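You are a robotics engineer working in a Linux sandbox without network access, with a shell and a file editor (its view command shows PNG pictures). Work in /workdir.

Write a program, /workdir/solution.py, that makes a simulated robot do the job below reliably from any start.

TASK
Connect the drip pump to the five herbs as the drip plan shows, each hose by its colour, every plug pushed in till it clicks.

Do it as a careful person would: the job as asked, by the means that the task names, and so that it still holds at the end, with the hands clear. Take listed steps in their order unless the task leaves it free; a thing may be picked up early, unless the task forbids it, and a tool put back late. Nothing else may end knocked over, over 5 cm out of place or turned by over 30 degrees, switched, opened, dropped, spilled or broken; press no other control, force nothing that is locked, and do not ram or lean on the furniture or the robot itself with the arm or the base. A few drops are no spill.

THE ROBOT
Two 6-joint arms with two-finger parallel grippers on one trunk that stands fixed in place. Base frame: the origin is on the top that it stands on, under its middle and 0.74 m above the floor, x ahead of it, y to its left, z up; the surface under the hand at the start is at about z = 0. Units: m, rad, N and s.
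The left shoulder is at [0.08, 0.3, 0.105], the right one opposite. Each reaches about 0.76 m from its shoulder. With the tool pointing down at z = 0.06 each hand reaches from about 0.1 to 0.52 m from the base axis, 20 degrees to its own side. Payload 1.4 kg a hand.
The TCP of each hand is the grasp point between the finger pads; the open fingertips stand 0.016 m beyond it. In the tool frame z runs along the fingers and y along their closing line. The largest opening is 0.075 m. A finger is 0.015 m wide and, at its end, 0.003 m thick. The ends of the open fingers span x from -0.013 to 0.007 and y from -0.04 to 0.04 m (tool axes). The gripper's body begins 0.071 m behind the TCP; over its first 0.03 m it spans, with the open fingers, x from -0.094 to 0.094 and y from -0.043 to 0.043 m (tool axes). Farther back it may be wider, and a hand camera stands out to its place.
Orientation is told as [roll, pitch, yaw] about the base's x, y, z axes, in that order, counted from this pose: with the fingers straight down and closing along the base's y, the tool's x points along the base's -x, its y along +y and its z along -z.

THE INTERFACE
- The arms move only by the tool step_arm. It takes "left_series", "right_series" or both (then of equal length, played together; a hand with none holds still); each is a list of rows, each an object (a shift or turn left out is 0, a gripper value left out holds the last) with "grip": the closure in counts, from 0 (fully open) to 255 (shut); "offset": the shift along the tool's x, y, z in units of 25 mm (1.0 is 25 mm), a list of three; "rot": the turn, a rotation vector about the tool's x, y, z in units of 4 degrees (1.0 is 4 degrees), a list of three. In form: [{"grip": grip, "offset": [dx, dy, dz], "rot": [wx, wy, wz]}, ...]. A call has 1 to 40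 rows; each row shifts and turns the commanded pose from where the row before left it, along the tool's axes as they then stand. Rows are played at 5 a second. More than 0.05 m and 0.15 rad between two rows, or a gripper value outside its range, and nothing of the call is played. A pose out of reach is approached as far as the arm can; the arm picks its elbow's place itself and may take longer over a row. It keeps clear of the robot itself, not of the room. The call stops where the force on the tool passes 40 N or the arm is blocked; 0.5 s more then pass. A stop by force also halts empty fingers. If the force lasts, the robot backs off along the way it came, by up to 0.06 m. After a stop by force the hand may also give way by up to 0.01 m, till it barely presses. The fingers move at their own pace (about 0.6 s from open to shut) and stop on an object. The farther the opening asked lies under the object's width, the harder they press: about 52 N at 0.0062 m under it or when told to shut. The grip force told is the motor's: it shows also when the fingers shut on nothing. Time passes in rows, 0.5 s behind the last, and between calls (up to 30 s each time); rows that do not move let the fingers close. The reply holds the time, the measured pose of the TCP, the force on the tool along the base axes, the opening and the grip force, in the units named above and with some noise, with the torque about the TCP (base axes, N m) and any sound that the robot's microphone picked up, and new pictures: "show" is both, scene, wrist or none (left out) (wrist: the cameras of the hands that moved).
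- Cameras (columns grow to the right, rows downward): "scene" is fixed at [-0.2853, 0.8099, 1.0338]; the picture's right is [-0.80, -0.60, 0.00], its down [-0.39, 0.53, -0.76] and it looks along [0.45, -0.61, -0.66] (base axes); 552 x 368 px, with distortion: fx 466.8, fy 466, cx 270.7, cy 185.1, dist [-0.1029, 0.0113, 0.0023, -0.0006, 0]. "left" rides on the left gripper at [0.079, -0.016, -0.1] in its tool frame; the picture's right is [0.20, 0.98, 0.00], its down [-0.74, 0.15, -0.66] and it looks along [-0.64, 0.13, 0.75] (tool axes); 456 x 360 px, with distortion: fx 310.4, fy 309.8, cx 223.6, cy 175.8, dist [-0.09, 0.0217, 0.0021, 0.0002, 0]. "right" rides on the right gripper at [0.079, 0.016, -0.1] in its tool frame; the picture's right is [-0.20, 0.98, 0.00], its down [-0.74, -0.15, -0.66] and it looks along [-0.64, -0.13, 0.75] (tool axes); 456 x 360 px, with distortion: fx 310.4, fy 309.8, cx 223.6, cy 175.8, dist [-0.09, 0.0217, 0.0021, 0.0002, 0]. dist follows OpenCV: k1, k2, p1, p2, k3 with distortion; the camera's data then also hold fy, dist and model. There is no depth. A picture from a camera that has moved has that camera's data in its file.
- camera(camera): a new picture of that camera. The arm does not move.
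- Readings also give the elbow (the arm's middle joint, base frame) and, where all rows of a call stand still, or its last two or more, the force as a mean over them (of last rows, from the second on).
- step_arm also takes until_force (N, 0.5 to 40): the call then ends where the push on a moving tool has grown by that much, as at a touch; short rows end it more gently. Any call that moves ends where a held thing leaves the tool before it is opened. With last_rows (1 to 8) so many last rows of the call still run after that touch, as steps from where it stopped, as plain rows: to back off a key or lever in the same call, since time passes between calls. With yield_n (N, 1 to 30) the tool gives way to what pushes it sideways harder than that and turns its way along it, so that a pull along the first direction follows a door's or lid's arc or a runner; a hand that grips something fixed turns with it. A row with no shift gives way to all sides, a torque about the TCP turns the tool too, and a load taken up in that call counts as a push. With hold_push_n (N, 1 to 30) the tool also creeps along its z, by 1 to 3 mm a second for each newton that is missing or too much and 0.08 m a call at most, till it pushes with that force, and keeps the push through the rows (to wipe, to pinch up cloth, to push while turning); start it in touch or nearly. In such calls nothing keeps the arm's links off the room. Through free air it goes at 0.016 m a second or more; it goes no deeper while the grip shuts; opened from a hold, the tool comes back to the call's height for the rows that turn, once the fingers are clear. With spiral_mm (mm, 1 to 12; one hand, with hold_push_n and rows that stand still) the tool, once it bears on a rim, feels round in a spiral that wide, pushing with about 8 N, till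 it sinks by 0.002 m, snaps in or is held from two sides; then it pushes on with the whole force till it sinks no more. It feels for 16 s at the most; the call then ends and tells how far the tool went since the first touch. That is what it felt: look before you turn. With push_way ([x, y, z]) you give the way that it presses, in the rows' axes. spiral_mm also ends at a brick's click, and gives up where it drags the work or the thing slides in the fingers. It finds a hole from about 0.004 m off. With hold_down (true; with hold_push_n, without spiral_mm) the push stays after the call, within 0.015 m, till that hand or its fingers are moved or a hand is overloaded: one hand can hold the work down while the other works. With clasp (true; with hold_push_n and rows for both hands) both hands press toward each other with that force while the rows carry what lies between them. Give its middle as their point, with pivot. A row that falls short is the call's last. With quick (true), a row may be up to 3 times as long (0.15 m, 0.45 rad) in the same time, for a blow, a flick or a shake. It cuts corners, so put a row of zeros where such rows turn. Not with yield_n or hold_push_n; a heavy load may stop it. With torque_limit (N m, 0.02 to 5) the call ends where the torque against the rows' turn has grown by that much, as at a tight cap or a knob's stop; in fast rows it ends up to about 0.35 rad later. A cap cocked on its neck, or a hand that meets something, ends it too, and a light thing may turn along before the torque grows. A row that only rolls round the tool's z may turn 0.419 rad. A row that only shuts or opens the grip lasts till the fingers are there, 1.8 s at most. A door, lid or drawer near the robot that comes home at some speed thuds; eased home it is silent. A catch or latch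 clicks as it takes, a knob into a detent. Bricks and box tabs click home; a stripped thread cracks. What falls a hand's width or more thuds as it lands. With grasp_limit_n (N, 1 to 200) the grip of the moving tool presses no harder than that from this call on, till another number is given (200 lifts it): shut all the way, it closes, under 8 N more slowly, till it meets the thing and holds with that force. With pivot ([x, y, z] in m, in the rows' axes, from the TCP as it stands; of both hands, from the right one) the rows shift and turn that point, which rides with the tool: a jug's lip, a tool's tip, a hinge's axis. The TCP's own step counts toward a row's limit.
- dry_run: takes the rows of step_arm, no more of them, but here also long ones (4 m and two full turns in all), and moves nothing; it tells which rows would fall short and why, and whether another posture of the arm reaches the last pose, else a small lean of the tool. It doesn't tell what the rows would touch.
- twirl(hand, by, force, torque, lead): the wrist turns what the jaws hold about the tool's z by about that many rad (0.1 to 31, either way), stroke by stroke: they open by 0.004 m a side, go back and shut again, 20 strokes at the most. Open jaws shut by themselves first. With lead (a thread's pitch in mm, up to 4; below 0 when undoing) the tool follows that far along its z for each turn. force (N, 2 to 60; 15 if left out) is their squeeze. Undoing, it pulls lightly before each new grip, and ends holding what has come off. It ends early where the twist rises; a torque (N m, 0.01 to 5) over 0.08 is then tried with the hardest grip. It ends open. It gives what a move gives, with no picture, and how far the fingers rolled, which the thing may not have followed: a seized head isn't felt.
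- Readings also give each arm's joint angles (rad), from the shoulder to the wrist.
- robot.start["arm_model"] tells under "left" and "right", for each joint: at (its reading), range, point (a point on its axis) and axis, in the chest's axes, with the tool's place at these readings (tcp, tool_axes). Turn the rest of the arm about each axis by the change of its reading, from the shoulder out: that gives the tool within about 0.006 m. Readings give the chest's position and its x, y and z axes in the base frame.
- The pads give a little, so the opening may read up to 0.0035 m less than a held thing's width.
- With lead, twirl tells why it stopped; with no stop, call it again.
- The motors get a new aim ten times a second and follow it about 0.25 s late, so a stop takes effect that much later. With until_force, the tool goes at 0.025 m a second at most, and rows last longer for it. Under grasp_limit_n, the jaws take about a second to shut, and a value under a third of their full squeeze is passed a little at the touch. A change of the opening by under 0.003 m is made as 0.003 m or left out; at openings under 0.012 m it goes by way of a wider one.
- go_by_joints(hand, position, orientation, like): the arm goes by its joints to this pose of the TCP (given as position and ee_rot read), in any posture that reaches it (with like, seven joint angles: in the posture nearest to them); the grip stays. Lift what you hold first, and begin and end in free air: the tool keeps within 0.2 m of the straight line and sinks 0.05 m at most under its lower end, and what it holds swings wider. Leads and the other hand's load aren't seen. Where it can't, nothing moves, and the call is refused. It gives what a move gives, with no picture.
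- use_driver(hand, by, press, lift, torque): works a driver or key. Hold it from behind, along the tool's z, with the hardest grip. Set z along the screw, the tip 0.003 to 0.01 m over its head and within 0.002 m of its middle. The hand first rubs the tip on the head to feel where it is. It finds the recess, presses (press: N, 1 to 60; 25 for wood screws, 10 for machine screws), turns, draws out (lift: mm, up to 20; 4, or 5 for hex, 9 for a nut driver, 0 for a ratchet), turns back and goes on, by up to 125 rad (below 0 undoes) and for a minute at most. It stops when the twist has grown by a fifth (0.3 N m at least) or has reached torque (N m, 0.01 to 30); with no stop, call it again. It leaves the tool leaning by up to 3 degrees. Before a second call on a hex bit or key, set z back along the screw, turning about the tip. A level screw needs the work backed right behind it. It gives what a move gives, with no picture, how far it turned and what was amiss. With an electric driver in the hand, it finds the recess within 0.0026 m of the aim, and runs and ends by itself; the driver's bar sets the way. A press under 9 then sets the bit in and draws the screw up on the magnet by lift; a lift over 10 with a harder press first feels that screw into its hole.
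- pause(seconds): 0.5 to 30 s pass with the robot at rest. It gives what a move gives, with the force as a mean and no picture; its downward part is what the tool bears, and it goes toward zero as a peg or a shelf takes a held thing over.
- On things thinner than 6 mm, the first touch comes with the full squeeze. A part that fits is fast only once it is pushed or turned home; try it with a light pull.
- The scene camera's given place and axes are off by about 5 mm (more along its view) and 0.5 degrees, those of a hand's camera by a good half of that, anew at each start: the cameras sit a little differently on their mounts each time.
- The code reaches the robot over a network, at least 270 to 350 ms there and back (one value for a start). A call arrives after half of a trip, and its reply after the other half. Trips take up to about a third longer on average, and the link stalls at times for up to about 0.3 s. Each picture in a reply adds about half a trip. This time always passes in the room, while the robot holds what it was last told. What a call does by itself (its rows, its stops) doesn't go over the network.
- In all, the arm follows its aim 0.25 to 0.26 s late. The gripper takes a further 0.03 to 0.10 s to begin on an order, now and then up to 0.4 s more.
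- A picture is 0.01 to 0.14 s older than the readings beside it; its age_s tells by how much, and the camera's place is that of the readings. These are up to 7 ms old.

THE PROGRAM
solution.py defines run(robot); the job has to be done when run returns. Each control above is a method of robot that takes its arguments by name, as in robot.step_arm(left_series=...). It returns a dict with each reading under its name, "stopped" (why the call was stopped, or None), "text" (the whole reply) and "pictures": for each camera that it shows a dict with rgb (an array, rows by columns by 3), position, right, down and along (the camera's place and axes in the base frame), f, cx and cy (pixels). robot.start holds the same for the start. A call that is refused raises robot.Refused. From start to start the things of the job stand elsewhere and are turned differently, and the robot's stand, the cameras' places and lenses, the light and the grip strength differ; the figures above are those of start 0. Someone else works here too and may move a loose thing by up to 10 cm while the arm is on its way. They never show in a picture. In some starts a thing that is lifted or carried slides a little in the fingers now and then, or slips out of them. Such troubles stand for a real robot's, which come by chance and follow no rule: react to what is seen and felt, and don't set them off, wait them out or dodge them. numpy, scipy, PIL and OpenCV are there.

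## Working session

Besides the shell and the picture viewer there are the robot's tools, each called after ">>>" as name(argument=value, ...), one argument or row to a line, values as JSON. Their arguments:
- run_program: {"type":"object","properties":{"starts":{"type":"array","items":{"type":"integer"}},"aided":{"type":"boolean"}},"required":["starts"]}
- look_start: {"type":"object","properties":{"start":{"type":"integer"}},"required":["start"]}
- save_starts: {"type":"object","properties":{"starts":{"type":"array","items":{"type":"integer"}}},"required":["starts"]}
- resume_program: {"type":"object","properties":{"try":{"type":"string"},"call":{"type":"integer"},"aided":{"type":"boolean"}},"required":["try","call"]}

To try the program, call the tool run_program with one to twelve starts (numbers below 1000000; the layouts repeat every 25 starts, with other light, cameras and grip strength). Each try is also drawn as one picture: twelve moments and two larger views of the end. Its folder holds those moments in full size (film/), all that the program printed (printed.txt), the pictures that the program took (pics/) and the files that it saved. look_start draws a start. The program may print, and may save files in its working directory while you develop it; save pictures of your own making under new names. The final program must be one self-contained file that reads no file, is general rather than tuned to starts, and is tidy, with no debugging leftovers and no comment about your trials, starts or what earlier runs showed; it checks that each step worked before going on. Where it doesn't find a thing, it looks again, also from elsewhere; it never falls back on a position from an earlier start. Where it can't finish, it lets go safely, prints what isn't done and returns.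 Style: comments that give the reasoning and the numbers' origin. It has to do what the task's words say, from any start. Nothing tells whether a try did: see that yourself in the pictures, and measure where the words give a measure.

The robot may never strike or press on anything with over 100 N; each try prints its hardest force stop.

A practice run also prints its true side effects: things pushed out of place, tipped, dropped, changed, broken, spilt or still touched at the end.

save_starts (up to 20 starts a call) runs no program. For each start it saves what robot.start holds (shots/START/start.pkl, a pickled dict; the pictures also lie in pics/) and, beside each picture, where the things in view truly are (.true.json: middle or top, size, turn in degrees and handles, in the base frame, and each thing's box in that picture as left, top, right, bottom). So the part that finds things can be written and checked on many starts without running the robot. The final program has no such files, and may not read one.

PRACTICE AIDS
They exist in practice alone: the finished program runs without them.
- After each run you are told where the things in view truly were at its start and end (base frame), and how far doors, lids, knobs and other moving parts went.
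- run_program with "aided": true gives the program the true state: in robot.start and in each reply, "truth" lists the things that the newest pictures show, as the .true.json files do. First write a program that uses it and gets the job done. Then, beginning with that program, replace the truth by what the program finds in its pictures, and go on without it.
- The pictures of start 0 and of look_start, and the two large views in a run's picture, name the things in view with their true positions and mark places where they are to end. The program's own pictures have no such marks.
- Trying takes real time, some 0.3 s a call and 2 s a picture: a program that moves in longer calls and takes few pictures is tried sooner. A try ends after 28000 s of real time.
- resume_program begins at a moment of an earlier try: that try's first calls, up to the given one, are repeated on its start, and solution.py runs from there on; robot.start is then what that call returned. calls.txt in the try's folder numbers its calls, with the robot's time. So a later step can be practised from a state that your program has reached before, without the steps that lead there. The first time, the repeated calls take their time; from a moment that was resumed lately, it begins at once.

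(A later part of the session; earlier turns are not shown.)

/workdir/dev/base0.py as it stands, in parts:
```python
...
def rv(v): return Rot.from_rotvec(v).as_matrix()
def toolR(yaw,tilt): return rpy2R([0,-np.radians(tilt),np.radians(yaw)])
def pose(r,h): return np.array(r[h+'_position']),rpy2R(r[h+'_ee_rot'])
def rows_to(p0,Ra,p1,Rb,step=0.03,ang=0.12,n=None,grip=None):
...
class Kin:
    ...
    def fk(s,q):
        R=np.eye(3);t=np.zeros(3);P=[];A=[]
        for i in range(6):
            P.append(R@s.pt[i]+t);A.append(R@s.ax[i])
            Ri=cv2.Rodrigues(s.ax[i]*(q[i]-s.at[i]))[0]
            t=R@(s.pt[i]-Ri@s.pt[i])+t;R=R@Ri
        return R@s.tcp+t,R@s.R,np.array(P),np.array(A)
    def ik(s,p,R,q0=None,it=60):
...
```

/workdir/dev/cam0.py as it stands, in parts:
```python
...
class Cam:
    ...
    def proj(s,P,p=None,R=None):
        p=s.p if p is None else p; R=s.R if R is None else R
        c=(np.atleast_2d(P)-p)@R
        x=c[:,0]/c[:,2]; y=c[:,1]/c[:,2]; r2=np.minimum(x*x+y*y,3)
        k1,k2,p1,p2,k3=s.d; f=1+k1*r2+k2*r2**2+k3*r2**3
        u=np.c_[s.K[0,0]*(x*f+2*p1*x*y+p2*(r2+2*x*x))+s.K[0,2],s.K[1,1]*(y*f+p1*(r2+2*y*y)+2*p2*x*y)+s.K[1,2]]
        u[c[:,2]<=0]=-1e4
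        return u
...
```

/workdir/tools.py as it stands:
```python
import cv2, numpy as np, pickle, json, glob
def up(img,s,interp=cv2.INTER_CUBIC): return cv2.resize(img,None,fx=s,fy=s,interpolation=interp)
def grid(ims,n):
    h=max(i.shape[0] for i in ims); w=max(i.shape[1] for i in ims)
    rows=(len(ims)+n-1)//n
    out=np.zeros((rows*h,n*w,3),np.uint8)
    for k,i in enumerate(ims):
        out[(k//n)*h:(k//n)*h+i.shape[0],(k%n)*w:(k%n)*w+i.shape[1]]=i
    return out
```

```bash
cd /workdir; cat > dev/e3.py <<'EOF'

def run(robot):
    log=[]
    r=robot.start
    cmd={h:pose(r,h) for h in ('left','right')}
    def go(tag,show='wrist',grip=None,**tg):
        nonlocal r
        n=max(len(rows_to(*cmd[h],np.array(p),R)) for h,(p,R) in tg.items())
        kw={h+'_series':rows_to(*cmd[h],np.array(p),R,n=n,grip=grip[h] if grip else None)+[{},{}] for h,(p,R) in tg.items()}
        r=robot.step_arm(show=show,**kw)
        for h,(p,R) in tg.items():
            cmd[h]=(np.array(p),R)
            pp,RR=pose(r,h)
            if np.linalg.norm(pp-p)>0.007 or r['stopped']:
                print(tag,h,p,'t',r['time'],'err',np.round((pp-p)*1000,1),r['stopped'],r['text'][-200:]); cmd[h]=(pp,RR)
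        log.append((tag,dict(cmd),r))
    go('back',left=((.27,.27,.16),toolR(0,10)),right=((.27,-.27,.16),toolR(0,10)),show='none')
    g={'left':0,'right':200}
    go('a',left=((.25,.06,.16),toolR(-90,40)),right=((.25,-.12,.08),toolR(0,0)),grip=g)
    go('b',left=((.25,.0,.1),toolR(-90,40)),right=((.25,-.12,.05),toolR(0,0)),grip=g)
    go('c',left=((.25,.06,.22),toolR(-90,40)),right=((.25,-.12,.08),toolR(0,0)),grip=g)
    go('d',left=((.22,.08,.16),toolR(-90,40)),right=((.22,-.12,.08),toolR(90,0)),grip=g)
    go('e',left=((.33,.08,.14),toolR(-90,40)),right=((.385,-.12,.06),toolR(0,35)),grip=g)
    pickle.dump((robot.start,log),open('log.pkl','wb'))
EOF
cat dev/base0.py dev/e3.py > solution.py; python3 -c "
from dev.base0 import *
for i in range(0,25,6):
    d=pickle.load(open(f'shots/{i}/start.pkl','rb'))
    for h in ('left','right'):
        p,R=pose(d,h);c=d['pictures'][h]
        print(np.round(R.T@(c['position']-p),4),np.round(R.T@c['along'],3),np.round(R.T@c['right'],3),c['cx'],c['cy'])
"
```

```text
[ 0.0793 -0.018  -0.1007] [-0.644  0.135  0.754] [ 0.203  0.979 -0.001] 223.6 175.8
[ 0.0791  0.0168 -0.0993] [-0.643 -0.131  0.754] [-0.201  0.98  -0.001] 223.6 175.8
[ 0.0791 -0.0179 -0.1006] [-0.643  0.133  0.754] [ 0.203  0.979 -0.   ] 223.6 175.8
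[ 0.079   0.0168 -0.0992] [-0.642 -0.134  0.755] [-0.203  0.979  0.001] 223.6 175.8
[ 0.0793 -0.0179 -0.101 ] [-0.643  0.134  0.754] [ 0.202  0.979 -0.002] 223.6 175.8
[ 0.0789  0.017  -0.0991] [-0.644 -0.133  0.753] [-0.203  0.979 -0.   ] 223.6 175.8
[ 0.0791 -0.018  -0.1007] [-0.643  0.134  0.754] [ 0.204  0.979 -0.   ] 223.6 175.8
[ 0.0791  0.0168 -0.0993] [-0.643 -0.132  0.754] [-0.202  0.979 -0.001] 223.6 175.8
[ 0.0791 -0.0183 -0.1009] [-0.643  0.135  0.753] [ 0.203  0.979 -0.002] 223.6 175.8
[ 0.0791  0.017  -0.0991] [-0.644 -0.134  0.753] [-0.204  0.979 -0.   ] 223.6 175.8
```

>>> run_program(
  starts=[5],
)

```text
start 5: the program ran to its end; ended at 20 s after 6 calls; force stops 0; side effects: none; picture: runs/006_start5/film.png
truly, at the start (base frame, m): blue hose middle [0.323, 0.145, 0.004]; blue plug middle [0.318, 0.379, 0.008], turned 39.0 degrees; blue plug middle [0.328, -0.09, 0.008], turned 74.0 degrees; yellow hose middle [0.16, 0.091, 0.004]; yellow plug middle [0.179, 0.325, 0.008], turned 27.0 degrees; yellow plug middle [0.141, -0.143, 0.008], turned 45.0 degrees; red hose middle [0.375, 0.06, 0.004]; red plug middle [0.367, 0.294, 0.008], turned 59.0 degrees; red plug middle [0.384, -0.175, 0.008], turned 57.0 degrees; white hose middle [0.229, -0.031, 0.004]; white plug middle [0.24, 0.204, 0.008], turned 12.0 degrees; white plug middle [0.218, -0.265, 0.008], turned 7.0 degrees; green hose middle [0.304, -0.04, 0.006]; green plug middle [0.35, 0.19, 0.008], turned -102.0 degrees; green plug middle [0.277, -0.273, 0.008], turned 161.0 degrees
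truly, at the end (base frame, m): blue hose middle [0.323, 0.145, 0.004]; blue plug middle [0.328, -0.09, 0.008], turned 74.0 degrees; yellow hose middle [0.16, 0.091, 0.004]; yellow plug middle [0.179, 0.325, 0.008], turned 27.0 degrees; yellow plug middle [0.141, -0.143, 0.008], turned 45.0 degrees; red hose middle [0.375, 0.06, 0.004]; red plug middle [0.384, -0.175, 0.008], turned 57.0 degrees; white hose middle [0.229, -0.031, 0.004]; white plug middle [0.24, 0.204, 0.008], turned 12.0 degrees; white plug middle [0.218, -0.265, 0.008], turned 7.0 degrees; green hose middle [0.304, -0.04, 0.006]; green plug middle [0.35, 0.19, 0.008], turned -102.0 degrees; green plug middle [0.277, -0.273, 0.008], turned 161.0 degrees
```

```bash
cd /workdir; cat runs/006_start5/printed.txt; cat > tmp/g.py <<'EOF'
from dev.base0 import *
from dev.cam0 import *
from tools import *
st,log=pickle.load(open('runs/006_start5/log.pkl','rb'))
K={h:Kin(st,h) for h in('left','right')}
X={'left':np.r_[np.radians([-0.05,0.9,-0.35,-0.61,-1.54,-2.19]),.00135,.0067,-.0055],'right':np.r_[np.radians([-2.33,2.95,-0.62,2.24,-1.3,3.44]),-.002,-.0024,-.0134]}
def true(r,h):
    k=K[h];q=np.array(r[h+'_joint angles'])[k.idx];return k.fk(q+X[h][:6])[:2],k.fk(q)[:2]
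ims=[]
for t,c,r in log[1:]:
    cam=Cam(r['pictures']['left']);(p1,R1),(p0,Rr)=true(r,'left');dR=R1@Rr.T
    cam.p=p1+dR@(cam.p-p0)+R1@X['left'][6:];cam.R=dR@cam.R
    (p,R),_=true(r,'right')
    im=(255*(cam.rgb[:,:,::-1]/255.)**.55).astype(np.uint8)
    s=2;im=up(im,s)
    for a in np.arange(-.1,.101,.02):
        for b in np.arange(-.14,.021,.02):
            u=cam.proj(p+R@([a,0,b] if t!='d' else [0,a,b]))[0]*s+.5
            cv2.circle(im,tuple(u.astype(int)),2,(0,0,255) if abs(a)+abs(b)<1e-6 else (0,255,255),-1)
    ims.append(im[::-1,::-1][60:720,130:790])
cv2.imwrite('tmp/a.png',grid(ims,3))
EOF
python3 tmp/g.py
```

```text
(no output)
```

View /workdir/tmp/a.png

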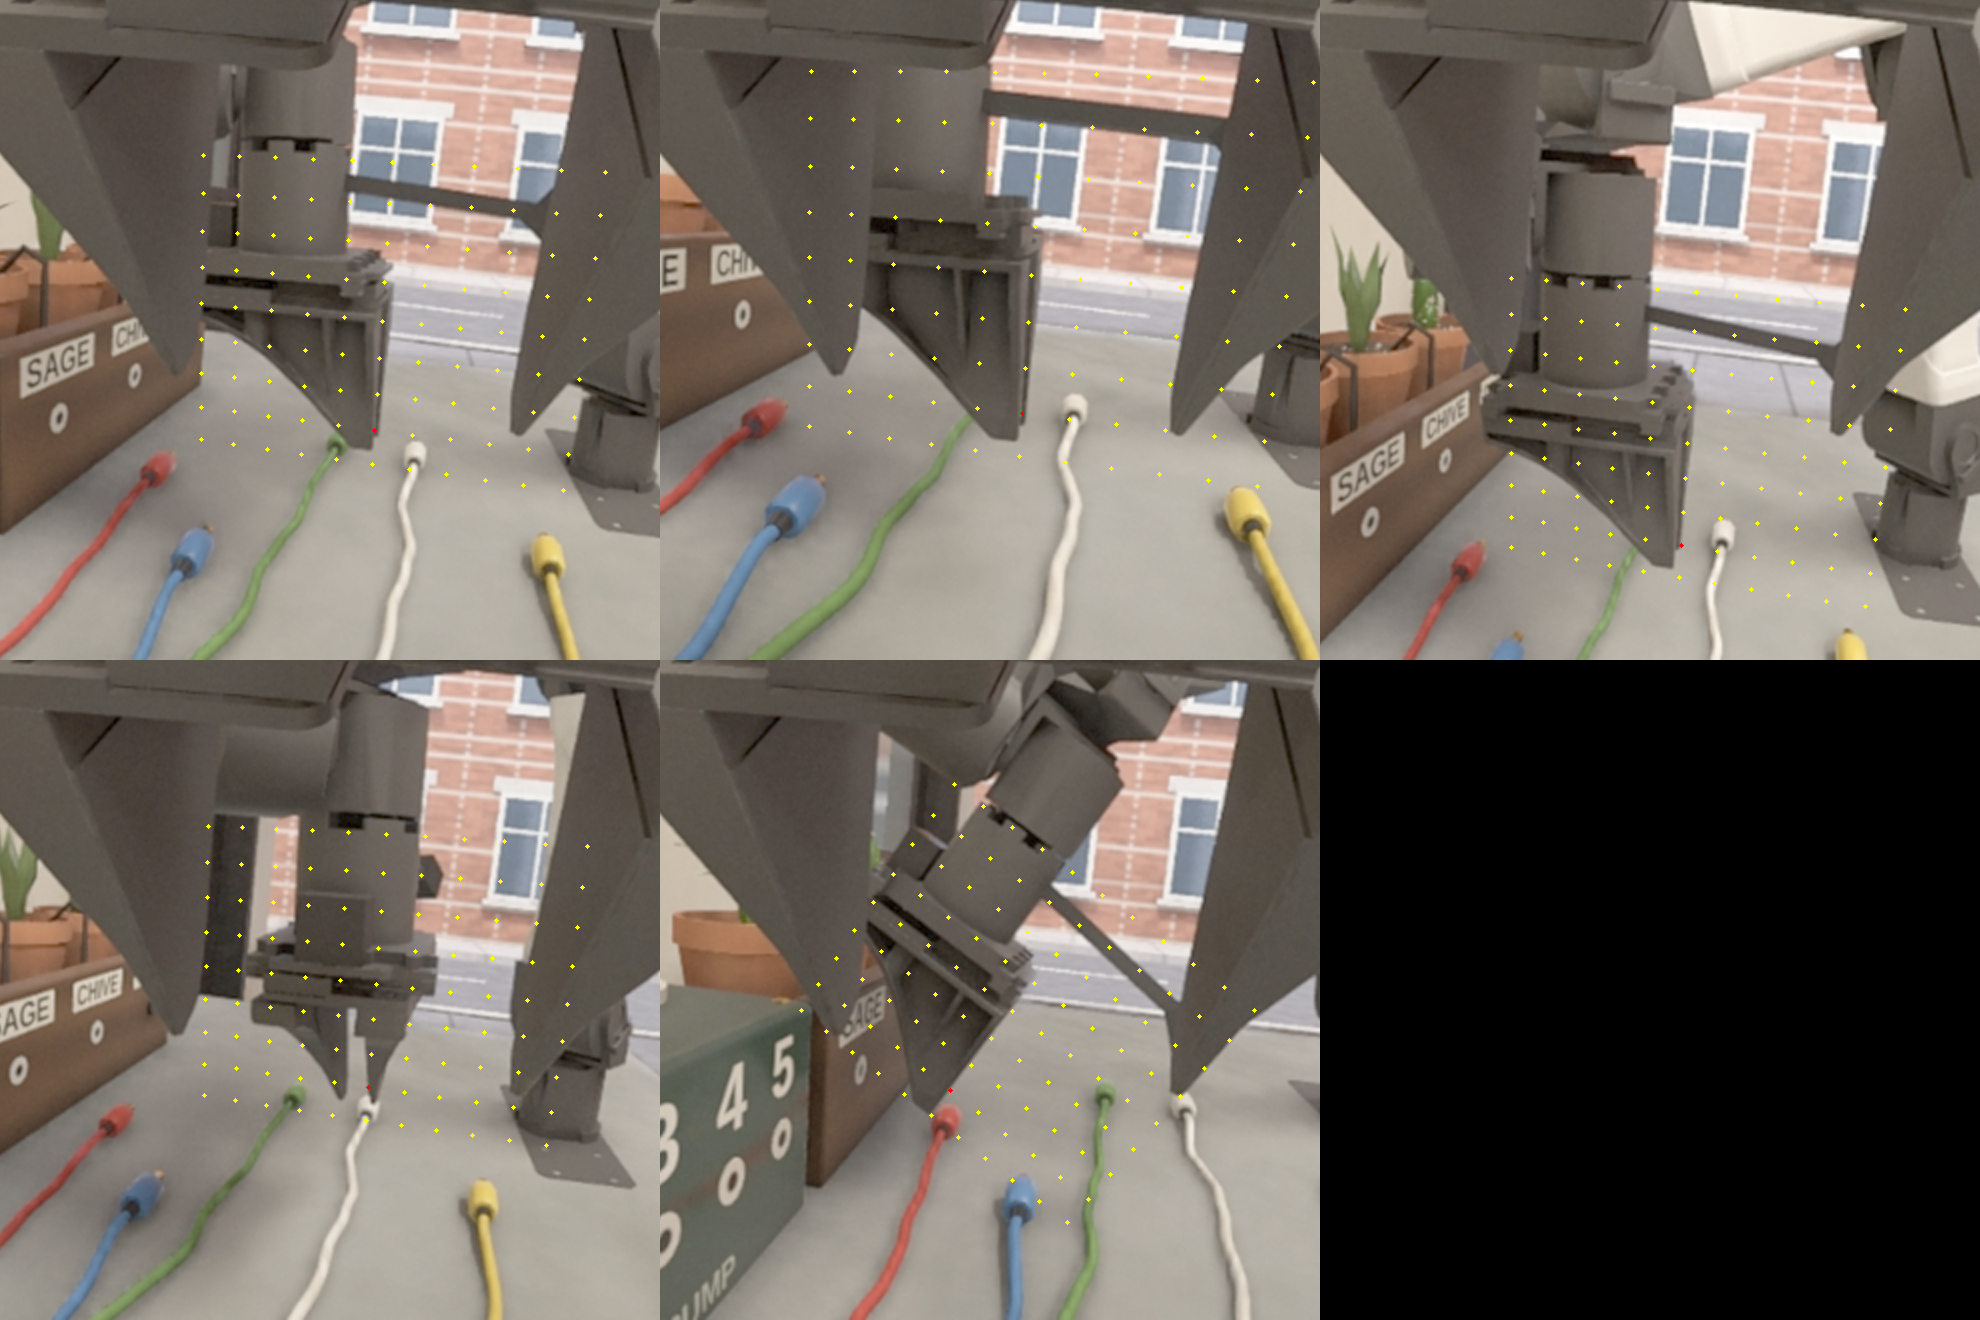

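```bash
cd /workdir
cat > tmp/ba2.py <<'EOF'
from dev.base0 import *
from dev.cam0 import *
from scipy.optimize import least_squares
import sys
np.set_printoptions(precision=2,suppress=True,linewidth=170)
data=pickle.load(open('tmp/obs.pkl','rb'))
nom=np.array([.38,.28,.18,.08,.04,0,-.04,-.08,-.18,-.28])
def grav(k,q):
    p,R,P,A=k.fk(q)
    ms=[(1,1.2,(P[1]+P[2])/2),(2,1.0,(P[2]+P[3])/2),(3,.45,(P[3]+P[4])/2),(4,.4,P[5]),(5,.6,p+R@[-.04,0,-.11])]
    return np.array([sum(m*np.cross(c-P[j],[0,0,-9.8])@A[j] for l,m,c in ms if l>=j) for j in range(6)])
N=36
def campose(o,k,x):
    q=o['q'];dq=x[:6]+x[12:18]*o['g']+x[18:24]*o['sg']+x[24:30]*o['dirn']+x[30:36]*(q-k.at)
    p1,R1,_,_=k.fk(q+dq);p0,Rr=o['fk']
    dR=R1@Rr.T;cam=o['cam']
    return p1+dR@(cam.p-p0)+R1@x[6:9],rv(R1@x[9:12])@dR@cam.R
fits={}
for s,y0 in ((5,.05),(11,.05),(18,.05),(0,0)):
  st,truth,allobs=data[s]
  for h in ('left','right'):
    k=Kin(st,h);obs=[o for o in allobs if o['h']==h]
    for o in obs:
        o['q']=np.array(o['r'][h+'_joint angles'])[k.idx];o['fk']=k.fk(o['q'])[:2];o['g']=grav(k,o['q']);o['sg']=np.tanh(o['g']/.05)
        qc,_=k.ik(*o['cmd'][h],o['q']);o['dirn']=np.tanh((qc-o['q'])/.002)
        o['pl']=[(truth[(q['colour'],q['c'][1]>0)],q['mid']) for q in o['plugs'] if q['fill']>.8 and q['edge']>0 and q['col']>.2 and (q['colour'],q['c'][1]>0) in truth and np.linalg.norm(truth[(q['colour'],q['c'][1]>0)]-q['c'])<.1]
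        o['rg']=[]
    def sock(X): return np.c_[X[N]+X[N+3]*nom,X[N+1]+nom,X[N+2]+0*nom]
    def solve(sig,X0,thr=1.):
        def res(X,full=True):
            r=[];S=sock(X)
            for o in obs:
                pts=[a for a,b in o['pl']]+[S[i] for i,u in o['rg']];uv=[b for a,b in o['pl']]+[u for i,u in o['rg']]
                if not pts: continue
                e=o['cam'].proj(np.array(pts),*campose(o,k,X))-uv
                e[:len(o['pl'])]*=.5
                r.append(e.ravel())
            if not full: return r
            return np.r_[np.concatenate(r),.4*X[:N]/sig,(X[N:]-[.43,y0,.048,0])/.01]
        so=least_squares(res,X0,loss='soft_l1',f_scale=thr,x_scale=.01,max_nfev=12)
        r=np.concatenate(res(so.x,False))
        return so.x,np.percentile(abs(r),[50,90])
    base=np.r_[[.05]*6,[.002]*3,[.004]*3];z=[1e-6]*6
    X,e=solve(np.r_[base,z*4],np.r_[np.zeros(N),.43,y0,.048,0])
    for it in range(2):
      for o in obs:
        u=o['cam'].proj(sock(X),*campose(o,k,X));o['rg']=[]
        for g in o['rings']:
            d=np.linalg.norm(u-g[:2],axis=1)
            if d.min()<8: o['rg'].append((d.argmin(),g[:2]))
      X,e=solve(np.r_[base,z*4],X)
    print(s,h,'off',e,end=' ')
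    for name,sig in (('comp',np.r_[base,[.01]*6,z*3]),('lash',np.r_[base,[.01]*6,0e-6+np.array([1e-6,.005,.005,.005,.005,.005]),z*2]),('dir',np.r_[base,[.01]*6,1e-6,[.005]*5,[.003]*6,z]),('scale',np.r_[base,[.01]*6,1e-6,[.005]*5,[.003]*6,[.01]*6])):
        X,e=solve(sig,X);print(name,e,end=' ')
    x=X;print('\n   off',np.degrees(x[:6]),'cam',x[6:9]*1000,np.degrees(x[9:12]),'fix',x[N:]*1000)
    print('   c',np.degrees(x[12:18]),'lash',np.degrees(x[18:24]),'dir',np.degrees(x[24:30]),'sc',x[30:36]*100)
    fits[s,h]=[(o['cam'],)+campose(o,k,X) for o in obs]
pickle.dump(fits,open('tmp/fits.pkl','wb'))
print(np.array([o['g'] for o in obs])[:6])
EOF
time python3 tmp/ba2.py
```

```text
5 left off [0.33 0.93] comp [0.27 0.94] lash [0.28 0.93] dir [0.24 0.8 ] scale [0.23 0.78] 
   off [-0.35  0.66  0.99 -0.69 -1.57 -2.26] cam [ 0.18  4.19 -3.2 ] [-0.14  0.16 -0.09] fix [431.5   49.89  47.87  -0.76]
   c [-0.   -0.   -0.31 -0.1   0.02 -0.  ] lash [-0.    0.01  0.01  0.42  0.04 -0.01] dir [-0.07 -0.03  0.02  0.01 -0.02  0.01] sc [ 0.32  0.7  -0.18 -1.78 -0.28  0.15]
5 right off [0.64 1.83] comp [0.5  1.71] lash [0.5  1.71] dir [0.51 1.6 ] scale [0.47 1.41] 
   off [-1.07  2.89 -4.58  2.68 -1.32  4.56] cam [ -2.27  -5.   -10.71] [-0.13 -0.12  0.12] fix [433.11  49.79  48.78  16.83]
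   c [-0.    0.02  0.64 -0.02 -0.4  -0.  ] lash [-0.    0.03 -0.04  0.16  0.45 -0.01] dir [-0.05 -0.08 -0.04  0.06 -0.13 -0.06] sc [-1.85 -0.65  0.19  0.    3.38 -1.29]
11 left off [0.36 0.99] comp [0.29 0.84] lash [0.28 0.88] dir [0.28 0.75] scale [0.26 0.68] 
   off [-0.66  0.79 -0.94  0.34 -2.02 -0.6 ] cam [ 3.78  0.69 -2.33] [-0.12 -0.28 -0.04] fix [430.85  49.69  47.65  -3.21]
   c [-0.   -0.02  0.05  0.18  0.23 -0.01] lash [ 0.    0.01 -0.01  0.15 -0.14 -0.03] dir [-0.09  0.01  0.02 -0.01 -0.08 -0.09] sc [-0.05  0.21 -0.53 -1.51 -0.84 -0.08]
11 right off [0.61 1.85] comp [0.5  1.73] lash [0.47 1.78] dir [0.5  1.79] scale [0.42 1.18] 
   off [ 0.89  2.71 -3.09  1.53  1.78 -2.3 ] cam [-4.07  1.42 -3.83] [ 0.29 -0.03 -0.07] fix [430.24  50.55  47.77   0.98]
   c [ 0.   -0.05  0.31  0.19 -0.02 -0.  ] lash [ 0.    0.03 -0.03  0.11  0.4  -0.02] dir [-0.03  0.02  0.03  0.03 -0.   -0.07] sc [-2.13 -0.35  0.38 -0.17  1.46 -0.8 ]
18 left off [0.68 2.39] comp [0.61 2.45] lash [0.66 2.28] dir [0.72 2.18] scale [0.55 1.28] 
   off [ 0.51  3.2  -5.08  2.4   1.28 -0.58] cam [-2.47  2.67 -4.04] [ 0.7   0.05 -0.03] fix [430.33  49.27  46.1   -1.24]
   c [ 0.   -0.03  0.56 -0.33  0.44 -0.01] lash [-0.    0.03 -0.04  0.33 -0.19 -0.04] dir [ 0.05 -0.01  0.03 -0.04 -0.02 -0.1 ] sc [-2.09 -2.11 -0.81 -0.09 -1.14 -1.01]
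18 right off [0.67 2.09] comp [0.52 1.75] lash [0.52 1.76] dir [0.47 1.7 ] scale [0.34 1.04] 
   off [ 0.45  2.83 -4.31  1.97  0.47 -1.83] cam [ 1.86  0.2  -3.92] [ 0.27  0.02 -0.  ] fix [430.07  50.76  48.49   4.28]
   c [ 0.   -0.12  0.57  0.49  0.33 -0.  ] lash [-0.    0.03 -0.04  0.08  0.   -0.02] dir [-0.11 -0.02 -0.03  0.01 -0.03 -0.11] sc [-2.63  0.19 -0.27 -0.75 -0.34 -1.13]
0 left off [0.7  2.01] comp [0.57 2.  ] lash [0.58 1.94] dir [0.57 1.9 ] scale [0.56 1.52] 
   off [-1.36  2.9  -2.73  0.86 -2.76  3.08] cam [-3.29 -0.55 -5.93] [ 0.27  0.12 -0.01] fix [430.08  -0.98  50.38 -10.16]
   c [-0.01 -0.11  0.31  0.47  0.14 -0.01] lash [-0.    0.03 -0.03  1.77  0.01 -0.06] dir [-0.07 -0.02 -0.04 -0.06 -0.03 -0.1 ] sc [-1.65  0.53 -0.72 -0.49 -0.42 -0.8 ]
0 right off [0.54 1.97] comp [0.43 1.97] lash [0.43 1.97] dir [0.47 1.77] scale [0.37 1.11] 
   off [ 0.38  1.95 -3.83  2.11  0.91 -0.46] cam [-2.82 -4.32 -3.75] [ 0.01 -0.23  0.09] fix [430.29   0.77  48.88   6.72]
   c [-0.06 -0.01  0.54  0.41  0.25  0.  ] lash [-0.    0.02 -0.03  0.09  0.12  0.01] dir [-0.08 -0.06 -0.01  0.04 -0.06  0.02] sc [-2.28 -0.83 -0.13  0.01  0.24 -1.22]
[[-0.    1.11  5.26  0.62 -0.    0.  ]
 [-0.    4.78  5.08  0.4  -0.11 -0.  ]
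 [-0.    4.61  4.99  0.18 -0.02  0.  ]
 [-0.    9.55  5.01  0.21 -0.08 -0.  ]
 [-0.    7.97  4.98  0.17  0.    0.  ]
 [-0.    5.54  4.92  0.16 -0.1   0.  ]]
real	0m53.826s
user	1m20.941s
sys	0m0.373s
```

```bash
cd /workdir; cat > tmp/ba3.py <<'EOF'
exec(open('tmp/ba2.py').read().split('N=36')[0])
G={'off':6,'cp':3,'cr':3,'comp':6,'lash':6,'dir':6,'scale':6,'quad':6,'tilt':18,'len':18,'fix':4}
SL={};n=0
for g,m in G.items(): SL[g]=slice(n,n+m);n+=m
SIG={'off':[.05]*6,'cp':[.002]*3,'cr':[.004]*3,'comp':[.01]*6,'lash':[1e-6]+[.005]*5,'dir':[.002]*6,'scale':[.02]*6,'quad':[.02]*6,'tilt':[.01]*18,'len':[.003]*18,'fix':[.002,.002,.002,.002]}
def fk2(k,q,tilt,ln):
    R=np.eye(3);t=np.zeros(3)
    for i in range(6):
        Ri=cv2.Rodrigues(k.ax[i]*(q[i]-k.at[i]))[0]
        if tilt is not None: Ri=cv2.Rodrigues(tilt[i])[0]@Ri
        t=R@(k.pt[i]+ln[i]-Ri@k.pt[i])+t;R=R@Ri
    return R@k.tcp+t,R@k.R
def campose(o,k,x):
    q=o['q'];dq=x[SL['off']]+x[SL['comp']]*o['g']+x[SL['lash']]*o['sg']+x[SL['dir']]*o['dirn']+x[SL['scale']]*(q-k.qm)+x[SL['quad']]*(q-k.qm)**2
    T=x[SL['tilt']].reshape(6,3)
    p1,R1=fk2(k,q+dq,T if T.any() else None,x[SL['len']].reshape(6,3));p0,Rr=o['fk']
    dR=R1@Rr.T;cam=o['cam']
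    return p1+dR@(cam.p-p0)+R1@x[SL['cp']],cv2.Rodrigues(R1@x[SL['cr']])[0]@dR@cam.R
fits={}
for s,y0 in ((5,.05),(11,.05),(18,.05),(0,0)):
  st,truth,allobs=data[s]
  for h in ('left','right'):
    k=Kin(st,h);obs=[o for o in allobs if o['h']==h]
    for o in obs:
        o['q']=np.array(o['r'][h+'_joint angles'])[k.idx];o['fk']=k.fk(o['q'])[:2];o['g']=grav(k,o['q']);o['sg']=np.tanh(o['g']/.05)
        qc,_=k.ik(*o['cmd'][h],o['q']);o['dirn']=np.tanh((qc-o['q'])/.002)
        o['pl']=[(truth[(q['colour'],q['c'][1]>0)],q['mid']) for q in o['plugs'] if q['fill']>.8 and q['edge']>0 and q['col']>.2 and (q['colour'],q['c'][1]>0) in truth and np.linalg.norm(truth[(q['colour'],q['c'][1]>0)]-q['c'])<.1]
        o['rg']=[]
    k.qm=np.mean([o['q'] for o in obs],0)
    def sock(X):
        f=X[SL['fix']];return np.c_[.43+f[0]+f[3]*nom,y0+f[1]+nom,.048+f[2]+0*nom]
    def solve(groups,X0):
        idx=np.concatenate([np.arange(n)[SL[g]] for g in groups]);sig=np.concatenate([SIG[g] for g in groups])
        def res(v,full=True):
            X=np.zeros(n);X[idx]=v
            r=[];S=sock(X)
            for o in obs:
                pts=[a for a,b in o['pl']]+[S[i] for i,u in o['rg']];uv=[b for a,b in o['pl']]+[u for i,u in o['rg']]
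                if not pts: continue
                e=o['cam'].proj(np.array(pts),*campose(o,k,X))-uv
                e[:len(o['pl'])]*=.5
                r.append(e.ravel())
            if not full: return r
            return np.r_[np.concatenate(r),.4*v/sig]
        so=least_squares(res,X0[idx],loss='soft_l1',f_scale=1,x_scale=.01,max_nfev=8)
        r=np.concatenate(res(so.x,False));X=np.zeros(n);X[idx]=so.x
        return X,np.percentile(abs(r),[50,90]),round(so.cost)
    B=['off','cp','cr','fix','comp']
    X,e,c=solve(B,np.zeros(n))
    for it in range(2):
      for o in obs:
        u=o['cam'].proj(sock(X),*campose(o,k,X));o['rg']=[]
        for g in o['rings']:
            d=np.linalg.norm(u-g[:2],axis=1)
            if d.min()<8: o['rg'].append((d.argmin(),g[:2]))
      X,e,c=solve(B,X)
    print(s,h,'base',e,c,end=' ')
    for ex in (['scale'],['scale','quad'],['tilt'],['len'],['scale','quad','dir','lash']):
        X2,e,c=solve(B+ex,X);print('+'.join(ex),e,c,end=' ')
    x=X2;print('\n   off',np.degrees(x[:6]),'cam',x[6:9]*1000,np.degrees(x[9:12]),'fix',x[SL['fix']]*1000,'sc',x[SL['scale']]*100,'qu',x[SL['quad']]*100)
    print('   c',np.degrees(x[12:18]),'lash',np.degrees(x[18:24]),'dir',np.degrees(x[24:30]))
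    fits[s,h]=[(o['cam'],)+campose(o,k,x) for o in obs]
pickle.dump(fits,open('tmp/fits.pkl','wb'))
EOF
time OMP_NUM_THREADS=1 python3 tmp/ba3.py
```

```text
5 left base [0.27 0.94] 40 scale [0.28 0.87] 36 scale+quad [0.25 0.81] 33 tilt [0.25 0.83] 35 len [0.26 0.88] 34 scale+quad+dir+lash [0.22 0.74] 30 
   off [-0.22  0.6   1.36 -0.46 -1.54 -2.2 ] cam [ 0.08  4.27 -3.29] [-0.12  0.16 -0.09] fix [ 1.39 -0.1  -0.06 -0.54] sc [ 0.29  0.94 -0.25 -1.75 -0.25  0.17] qu [-0.13  0.42 -0.05  1.03 -1.09 -0.1 ]
   c [ 0.   -0.03 -0.39 -0.06 -0.07 -0.  ] lash [ 0.    0.01  0.01  0.37  0.06 -0.01] dir [-0.06 -0.04  0.01 -0.01 -0.01  0.  ]
5 right base [0.48 1.71] 97 scale [0.55 1.6 ] 82 scale+quad [0.49 1.41] 77 tilt [0.43 1.29] 69 len [0.27 0.71] 23 scale+quad+dir+lash [0.46 1.23] 64 
   off [-1.63  2.07 -6.22  3.03 -1.05  4.15] cam [-1.48 -4.63 -8.12] [-0.07 -0.21  0.12] fix [ 2.35 -0.08  1.   13.24] sc [-1.89 -2.87 -0.34 -1.04  4.1  -1.21] qu [-0.03  1.58 -1.91  0.99 -5.26  0.46]
   c [-0.    0.16  0.92 -0.46 -0.09 -0.  ] lash [ 0.    0.02 -0.05  0.21  0.51 -0.02] dir [-0.04 -0.05 -0.03  0.1  -0.16 -0.02]
11 left base [0.3  0.85] 39 scale [0.3  0.83] 36 scale+quad [0.25 0.84] 35 tilt [0.27 0.8 ] 32 len [0.28 0.77] 32 scale+quad+dir+lash [0.23 0.64] 24 
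   off [-0.64  1.02 -0.89  0.53 -2.05 -0.57] cam [ 3.66  0.87 -2.31] [-0.09 -0.29 -0.05] fix [ 0.8  -0.34 -0.44 -2.58] sc [-0.09  0.77 -0.55 -1.48 -1.1  -0.04] qu [-0.11 -0.13  0.03  1.2   0.89 -0.17]
   c [ 0.   -0.06  0.01  0.21  0.14 -0.  ] lash [-0.    0.01 -0.01  0.13 -0.14 -0.02] dir [-0.09  0.01  0.02 -0.01 -0.08 -0.09]
11 right base [0.5  1.75] 89 scale [0.46 1.13] 50 scale+quad [0.43 1.09] 46 tilt [0.4  1.25] 60 len [0.32 0.67] 23 scale+quad+dir+lash [0.4 1.1] 42 
   off [ 0.17  2.54 -3.74  1.34  1.83 -2.61] cam [-3.65  1.94 -3.39] [ 0.42 -0.09 -0.  ] fix [-0.09  0.63  0.01 -0.27] sc [-2.19 -0.43  0.09 -0.29  1.28 -0.85] qu [ 0.52  1.12 -1.52  0.05 -0.58  0.41]
   c [-0.   -0.06  0.5   0.12 -0.18 -0.01] lash [-0.    0.1  -0.1   0.15  0.35 -0.03] dir [-0.01 -0.01 -0.    0.07 -0.03 -0.03]
18 left base [0.61 2.4 ] 157 scale [0.53 1.47] 85 scale+quad [0.51 1.45] 81 tilt [0.5  1.56] 93 len [0.35 0.86] 38 scale+quad+dir+lash [0.53 1.28] 76 
   off [-0.22  1.9  -3.5   2.31  1.33 -0.81] cam [-2.72  2.9  -3.77] [ 0.8   0.09 -0.03] fix [ 0.35 -0.85 -1.91 -1.14] sc [-2.23 -5.2  -0.76 -0.14 -1.56 -1.16] qu [-0.22 -0.14 -0.    0.8  -2.27  0.24]
   c [ 0.    0.22  0.24 -0.18  0.26 -0.01] lash [ 0.    0.02 -0.03  0.44 -0.19 -0.03] dir [ 0.06 -0.    0.04 -0.04 -0.01 -0.09]
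18 right base [0.51 1.76] 97 scale [0.42 1.1 ] 45 scale+quad [0.34 0.95] 38 tilt [0.43 1.28] 74 len [0.3  0.66] 22 scale+quad+dir+lash [0.32 0.92] 33 
   off [-0.49  2.64 -6.34  2.45  0.52 -2.22] cam [ 2.26  0.64 -1.77] [ 0.33 -0.03 -0.01] fix [-0.14  0.65  0.46  2.14] sc [-2.68 -0.25 -0.69 -1.47 -0.58 -1.23] qu [ 0.41  1.22 -1.33 -0.27 -2.5   0.54]
   c [ 0.   -0.11  0.92  0.13  0.42 -0.01] lash [-0.    0.02 -0.05 -0.    0.02 -0.03] dir [-0.09 -0.03 -0.03  0.05 -0.05 -0.06]
0 left base [0.57 1.99] 149 scale [0.56 1.62] 112 scale+quad [0.57 1.54] 107 tilt [0.57 1.61] 129 len [0.27 0.91] 42 scale+quad+dir+lash [0.56 1.42] 100 
   off [-1.92  2.51 -3.07  0.66 -2.74  2.79] cam [-3.32 -0.16 -5.01] [ 0.25  0.06 -0.02] fix [-0.07 -1.    2.28 -8.34] sc [-1.69  0.42 -0.76  0.02  0.51 -0.81] qu [-0.49  0.51  0.23  2.23 -2.19  0.05]
   c [-0.02 -0.09  0.36  0.76  0.08 -0.01] lash [-0.    0.02 -0.03  1.89  0.15 -0.07] dir [-0.08 -0.04 -0.06 -0.06 -0.03 -0.1 ]
0 right base [0.43 1.97] 106 scale [0.42 1.22] 56 scale+quad [0.38 1.02] 51 tilt [0.41 1.53] 79 len [0.24 0.76] 26 scale+quad+dir+lash [0.35 0.96] 45 
   off [ 0.04  2.22 -6.75  2.75  1.02 -0.65] cam [-2.42 -5.29 -1.04] [-0.12 -0.24  0.1 ] fix [0.24 0.6  0.72 3.94] sc [-2.62 -0.66  0.02 -0.26  0.38 -1.38] qu [-0.04  0.41 -1.27 -0.62 -0.79  0.45]
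   c [-0.05 -0.    0.99  0.02  0.4   0.  ] lash [-0.    0.02 -0.05  0.15  0.19  0.  ] dir [-0.08 -0.07 -0.04  0.06 -0.06  0.  ]
real	0m53.954s
user	0m53.122s
sys	0m0.255s
```

```bash
cd /workdir; python3 - <<'EOF'
s=open('tmp/ba3.py').read()
s=s.replace("'len':18,","'len':18,'base':3,'btilt':3,").replace("'len':[.003]*18,","'len':[.003]*18,'base':[.02]*3,'btilt':[.01,.01,1e-5],")
s=s.replace("    dR=R1@Rr.T;cam","    Rb=cv2.Rodrigues(x[SL['btilt']])[0];p1=Rb@(p1-k.pt[0])+k.pt[0]+x[SL['base']];R1=Rb@R1\n    dR=R1@Rr.T;cam")
s=s.replace("B=['off','cp','cr','fix','comp']","B=['off','cp','cr','fix','base']")
s=s.replace("(['scale'],['scale','quad'],['tilt'],['len'],['scale','quad','dir','lash'])","(['comp','scale'],['comp','btilt'],['comp','len'],['comp'],['comp','dir','lash'])")
s=s.replace("'sc',x[SL['scale']]*100,'qu',x[SL['quad']]*100","'base',x[SL['base']]*1000,'tcperr',np.mean([fk2(k,o['q']+x[:6]+x[SL['comp']]*o['g']+x[SL['lash']]*o['sg'],None,np.zeros((6,3)))[0]+x[SL['base']]-o['fk'][0] for o in obs],0)*1000")
open('tmp/ba4.py','w').write(s)
EOF
time OMP_NUM_THREADS=1 python3 tmp/ba4.py
```

```text
5 left base [0.32 0.95] 41 comp+scale [0.27 0.89] 34 comp+btilt [0.25 0.83] 32 comp+len [0.25 0.88] 34 comp [0.26 0.91] 36 comp+dir+lash [0.21 0.74] 30 
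   off [-0.33  0.28  1.55 -2.01 -1.62 -2.32] cam [ 0.27  3.58 -1.79] [-0.21  0.15 -0.08] fix [ 1.23 -0.05  0.03  0.07] base [-1.46  1.12  7.44] tcperr [ 0.36 -2.12  1.99]
   c [-0.    0.06 -0.18  0.54  0.3  -0.  ] lash [-0.    0.    0.02  0.34  0.06 -0.02] dir [-0.07 -0.04  0.02  0.   -0.02  0.02]
5 right base [0.31 0.82] 31 comp+scale [0.27 0.75] 23 comp+btilt [0.26 0.71] 21 comp+len [0.27 0.72] 22 comp [0.28 0.74] 24 comp+dir+lash [0.21 0.57] 17 
   off [-0.36  0.54  1.34  1.99 -1.55  5.01] cam [ 1.47 -1.33 -2.47] [ 0.22 -0.53  0.06] fix [ 1.05 -0.08  0.18  2.43] base [16.15 -4.36  4.87] tcperr [ 3.41 -6.08 -1.38]
   c [ 0.    0.05 -0.11  1.05 -0.79  0.  ] lash [0.   0.01 0.01 0.46 0.29 0.  ] dir [-0.03 -0.04 -0.03 -0.01 -0.1  -0.02]
11 left base [0.34 0.91] 39 comp+scale [0.28 0.74] 32 comp+btilt [0.25 0.73] 30 comp+len [0.27 0.78] 32 comp [0.28 0.77] 33 comp+dir+lash [0.22 0.59] 22 
   off [-0.48  0.21  0.08 -0.57 -2.14 -0.53] cam [ 4.47 -0.72 -1.73] [-0.27 -0.32 -0.  ] fix [ 1.02  0.03 -0.38 -0.79] base [1.77 2.73 4.45] tcperr [0.25 0.   0.7 ]
   c [ 0.    0.04  0.06  0.57  0.72 -0.  ] lash [-0.    0.    0.   -0.   -0.12 -0.01] dir [-0.09 -0.02  0.01 -0.   -0.09 -0.05]
11 right base [0.37 0.81] 28 comp+scale [0.32 0.66] 20 comp+btilt [0.3  0.62] 20 comp+len [0.33 0.64] 21 comp [0.36 0.7 ] 24 comp+dir+lash [0.3  0.71] 22 
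   off [ 0.33  0.09  0.32  1.14  1.75 -2.33] cam [-1.68  0.34  0.55] [ 0.19 -0.16 -0.04] fix [ 0.95  0.49 -0.73  0.34] base [10.72  5.89  2.94] tcperr [ 6.   -3.1  -1.51]
   c [ 0.    0.04  0.1   0.57 -0.15 -0.  ] lash [-0.    0.    0.    0.25  0.21 -0.02] dir [-0.01  0.01  0.02  0.02 -0.02  0.03]
18 left base [0.34 0.9 ] 40 comp+scale [0.35 0.85] 37 comp+btilt [0.31 0.8 ] 34 comp+len [0.35 0.85] 37 comp [0.36 0.87] 39 comp+dir+lash [0.31 0.74] 29 
   off [ 0.64  0.62 -0.25  2.37  1.21 -0.1 ] cam [ 0.13  1.59 -2.57] [ 0.44 -0.24 -0.05] fix [ 1.22 -0.44 -1.5   0.5 ] base [13.31 -0.85 -1.63] tcperr [ 6.29  5.48 -4.55]
   c [-0.    0.03  0.01  0.14  0.75 -0.01] lash [-0.    0.01 -0.    0.31 -0.13 -0.03] dir [-0.06 -0.04  0.01 -0.02 -0.04 -0.08]
18 right base [0.37 0.81] 34 comp+scale [0.33 0.63] 22 comp+btilt [0.29 0.62] 21 comp+len [0.3  0.65] 21 comp [0.33 0.66] 24 comp+dir+lash [0.26 0.58] 19 
   off [-0.3  -0.44  1.26  1.6   0.31 -1.87] cam [ 3.93  0.67 -4.51] [ 0.28 -0.   -0.02] fix [0.53 0.07 0.53 0.41] base [12.96  4.11 -0.43] tcperr [ 5.23 -5.07 -3.8 ]
   c [-0.    0.06 -0.07  1.07  0.2  -0.  ] lash [ 0.   -0.    0.01  0.29  0.05 -0.01] dir [-0.05 -0.09 -0.05 -0.02 -0.06  0.03]
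0 left base [0.42 1.02] 52 comp+scale [0.29 0.89] 39 comp+btilt [0.27 0.92] 39 comp+len [0.27 0.95] 40 comp [0.28 0.91] 41 comp+dir+lash [0.22 0.73] 34 
   off [-1.02 -0.05  0.18  2.26 -2.96  3.35] cam [ 0.2  -2.67 -0.98] [ 0.01 -0.23  0.05] fix [ 1.45 -0.11  0.57 -2.45] base [13.65  3.94 -0.28] tcperr [ 2.69  6.13 -2.79]
   c [ 0.04  0.07  0.02  0.63  0.71 -0.  ] lash [ 0.   -0.    0.    0.3  -0.03 -0.  ] dir [-0.08 -0.02 -0.02 -0.03 -0.07 -0.03]
0 right base [0.34 0.86] 37 comp+scale [0.26 0.75] 25 comp+btilt [0.25 0.74] 24 comp+len [0.24 0.77] 25 comp [0.25 0.76] 26 comp+dir+lash [0.23 0.6 ] 21 
   off [ 0.33 -0.18  1.37  1.93  0.76 -0.24] cam [-0.09 -1.68 -3.04] [ 0.2  -0.47  0.05] fix [ 0.42 -0.21  1.29  0.18] base [12.73  0.17 -1.38] tcperr [ 3.5  -7.2  -3.94]
   c [ 0.02  0.06 -0.17  1.02  0.36 -0.  ] lash [ 0.   -0.    0.01  0.41  0.07 -0.  ] dir [-0.05 -0.09 -0.04  0.01 -0.06  0.07]
real	0m39.392s
user	0m38.677s
sys	0m0.211s
```

```bash
cd /workdir
cat > tmp/shape.py <<'EOF'
from dev.base0 import *
from dev.cam0 import *
from tools import *
fits=pickle.load(open('tmp/fits.pkl','rb'))
def rect(x,views,S=1800):
    ys=np.arange(.55,-.45,-1/S);zs=np.arange(.3,-.02,-1/S)
    Y,Z=np.meshgrid(ys,zs);P=np.c_[np.full(Y.size,x),Y.ravel(),Z.ravel()]
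    st=[]
    for cam,p,R in views:
        u=cam.proj(P,p,R).astype(np.float32)
        src=cam.rgb.astype(np.float32).copy()
        cv2.fillConvexPoly(src,np.array([[225,115],[130,270],[50,300],[50,360],[400,360],[400,300],[320,270]]),(np.nan,)*3)
        st.append(cv2.remap(src,u[:,0].reshape(Y.shape),u[:,1].reshape(Y.shape),cv2.INTER_LINEAR,borderValue=(np.nan,)*3))
    im=np.nan_to_num(np.nanmedian(st,0));im=(255*(im/255)**.6).astype(np.uint8)[:,:,::-1].copy()
    for z in np.arange(0,.3,.02): cv2.putText(im,'-%d'%round(z*1000),(0,int((.3-z)*S)+4),0,.4,(0,255,255));cv2.line(im,(40,int((.3-z)*S)),(150,int((.3-z)*S)),(0,255,255))
    for y in np.arange(-.4,.5,.05): cv2.putText(im,'|%d'%round((y-.05)*1000),(int((.55-y)*S)-2,570),0,.4,(0,255,255))
    return im
V=fits[5,'left']+fits[5,'right']
import warnings;warnings.simplefilter('ignore')
cv2.imwrite('tmp/a.png',grid([rect(.431,V,1800)[220:],rect(.49,V,1800)],1))
EOF
python3 tmp/shape.py
```

```text
bash:  1721 Killed                     python3 tmp/shape.py
```

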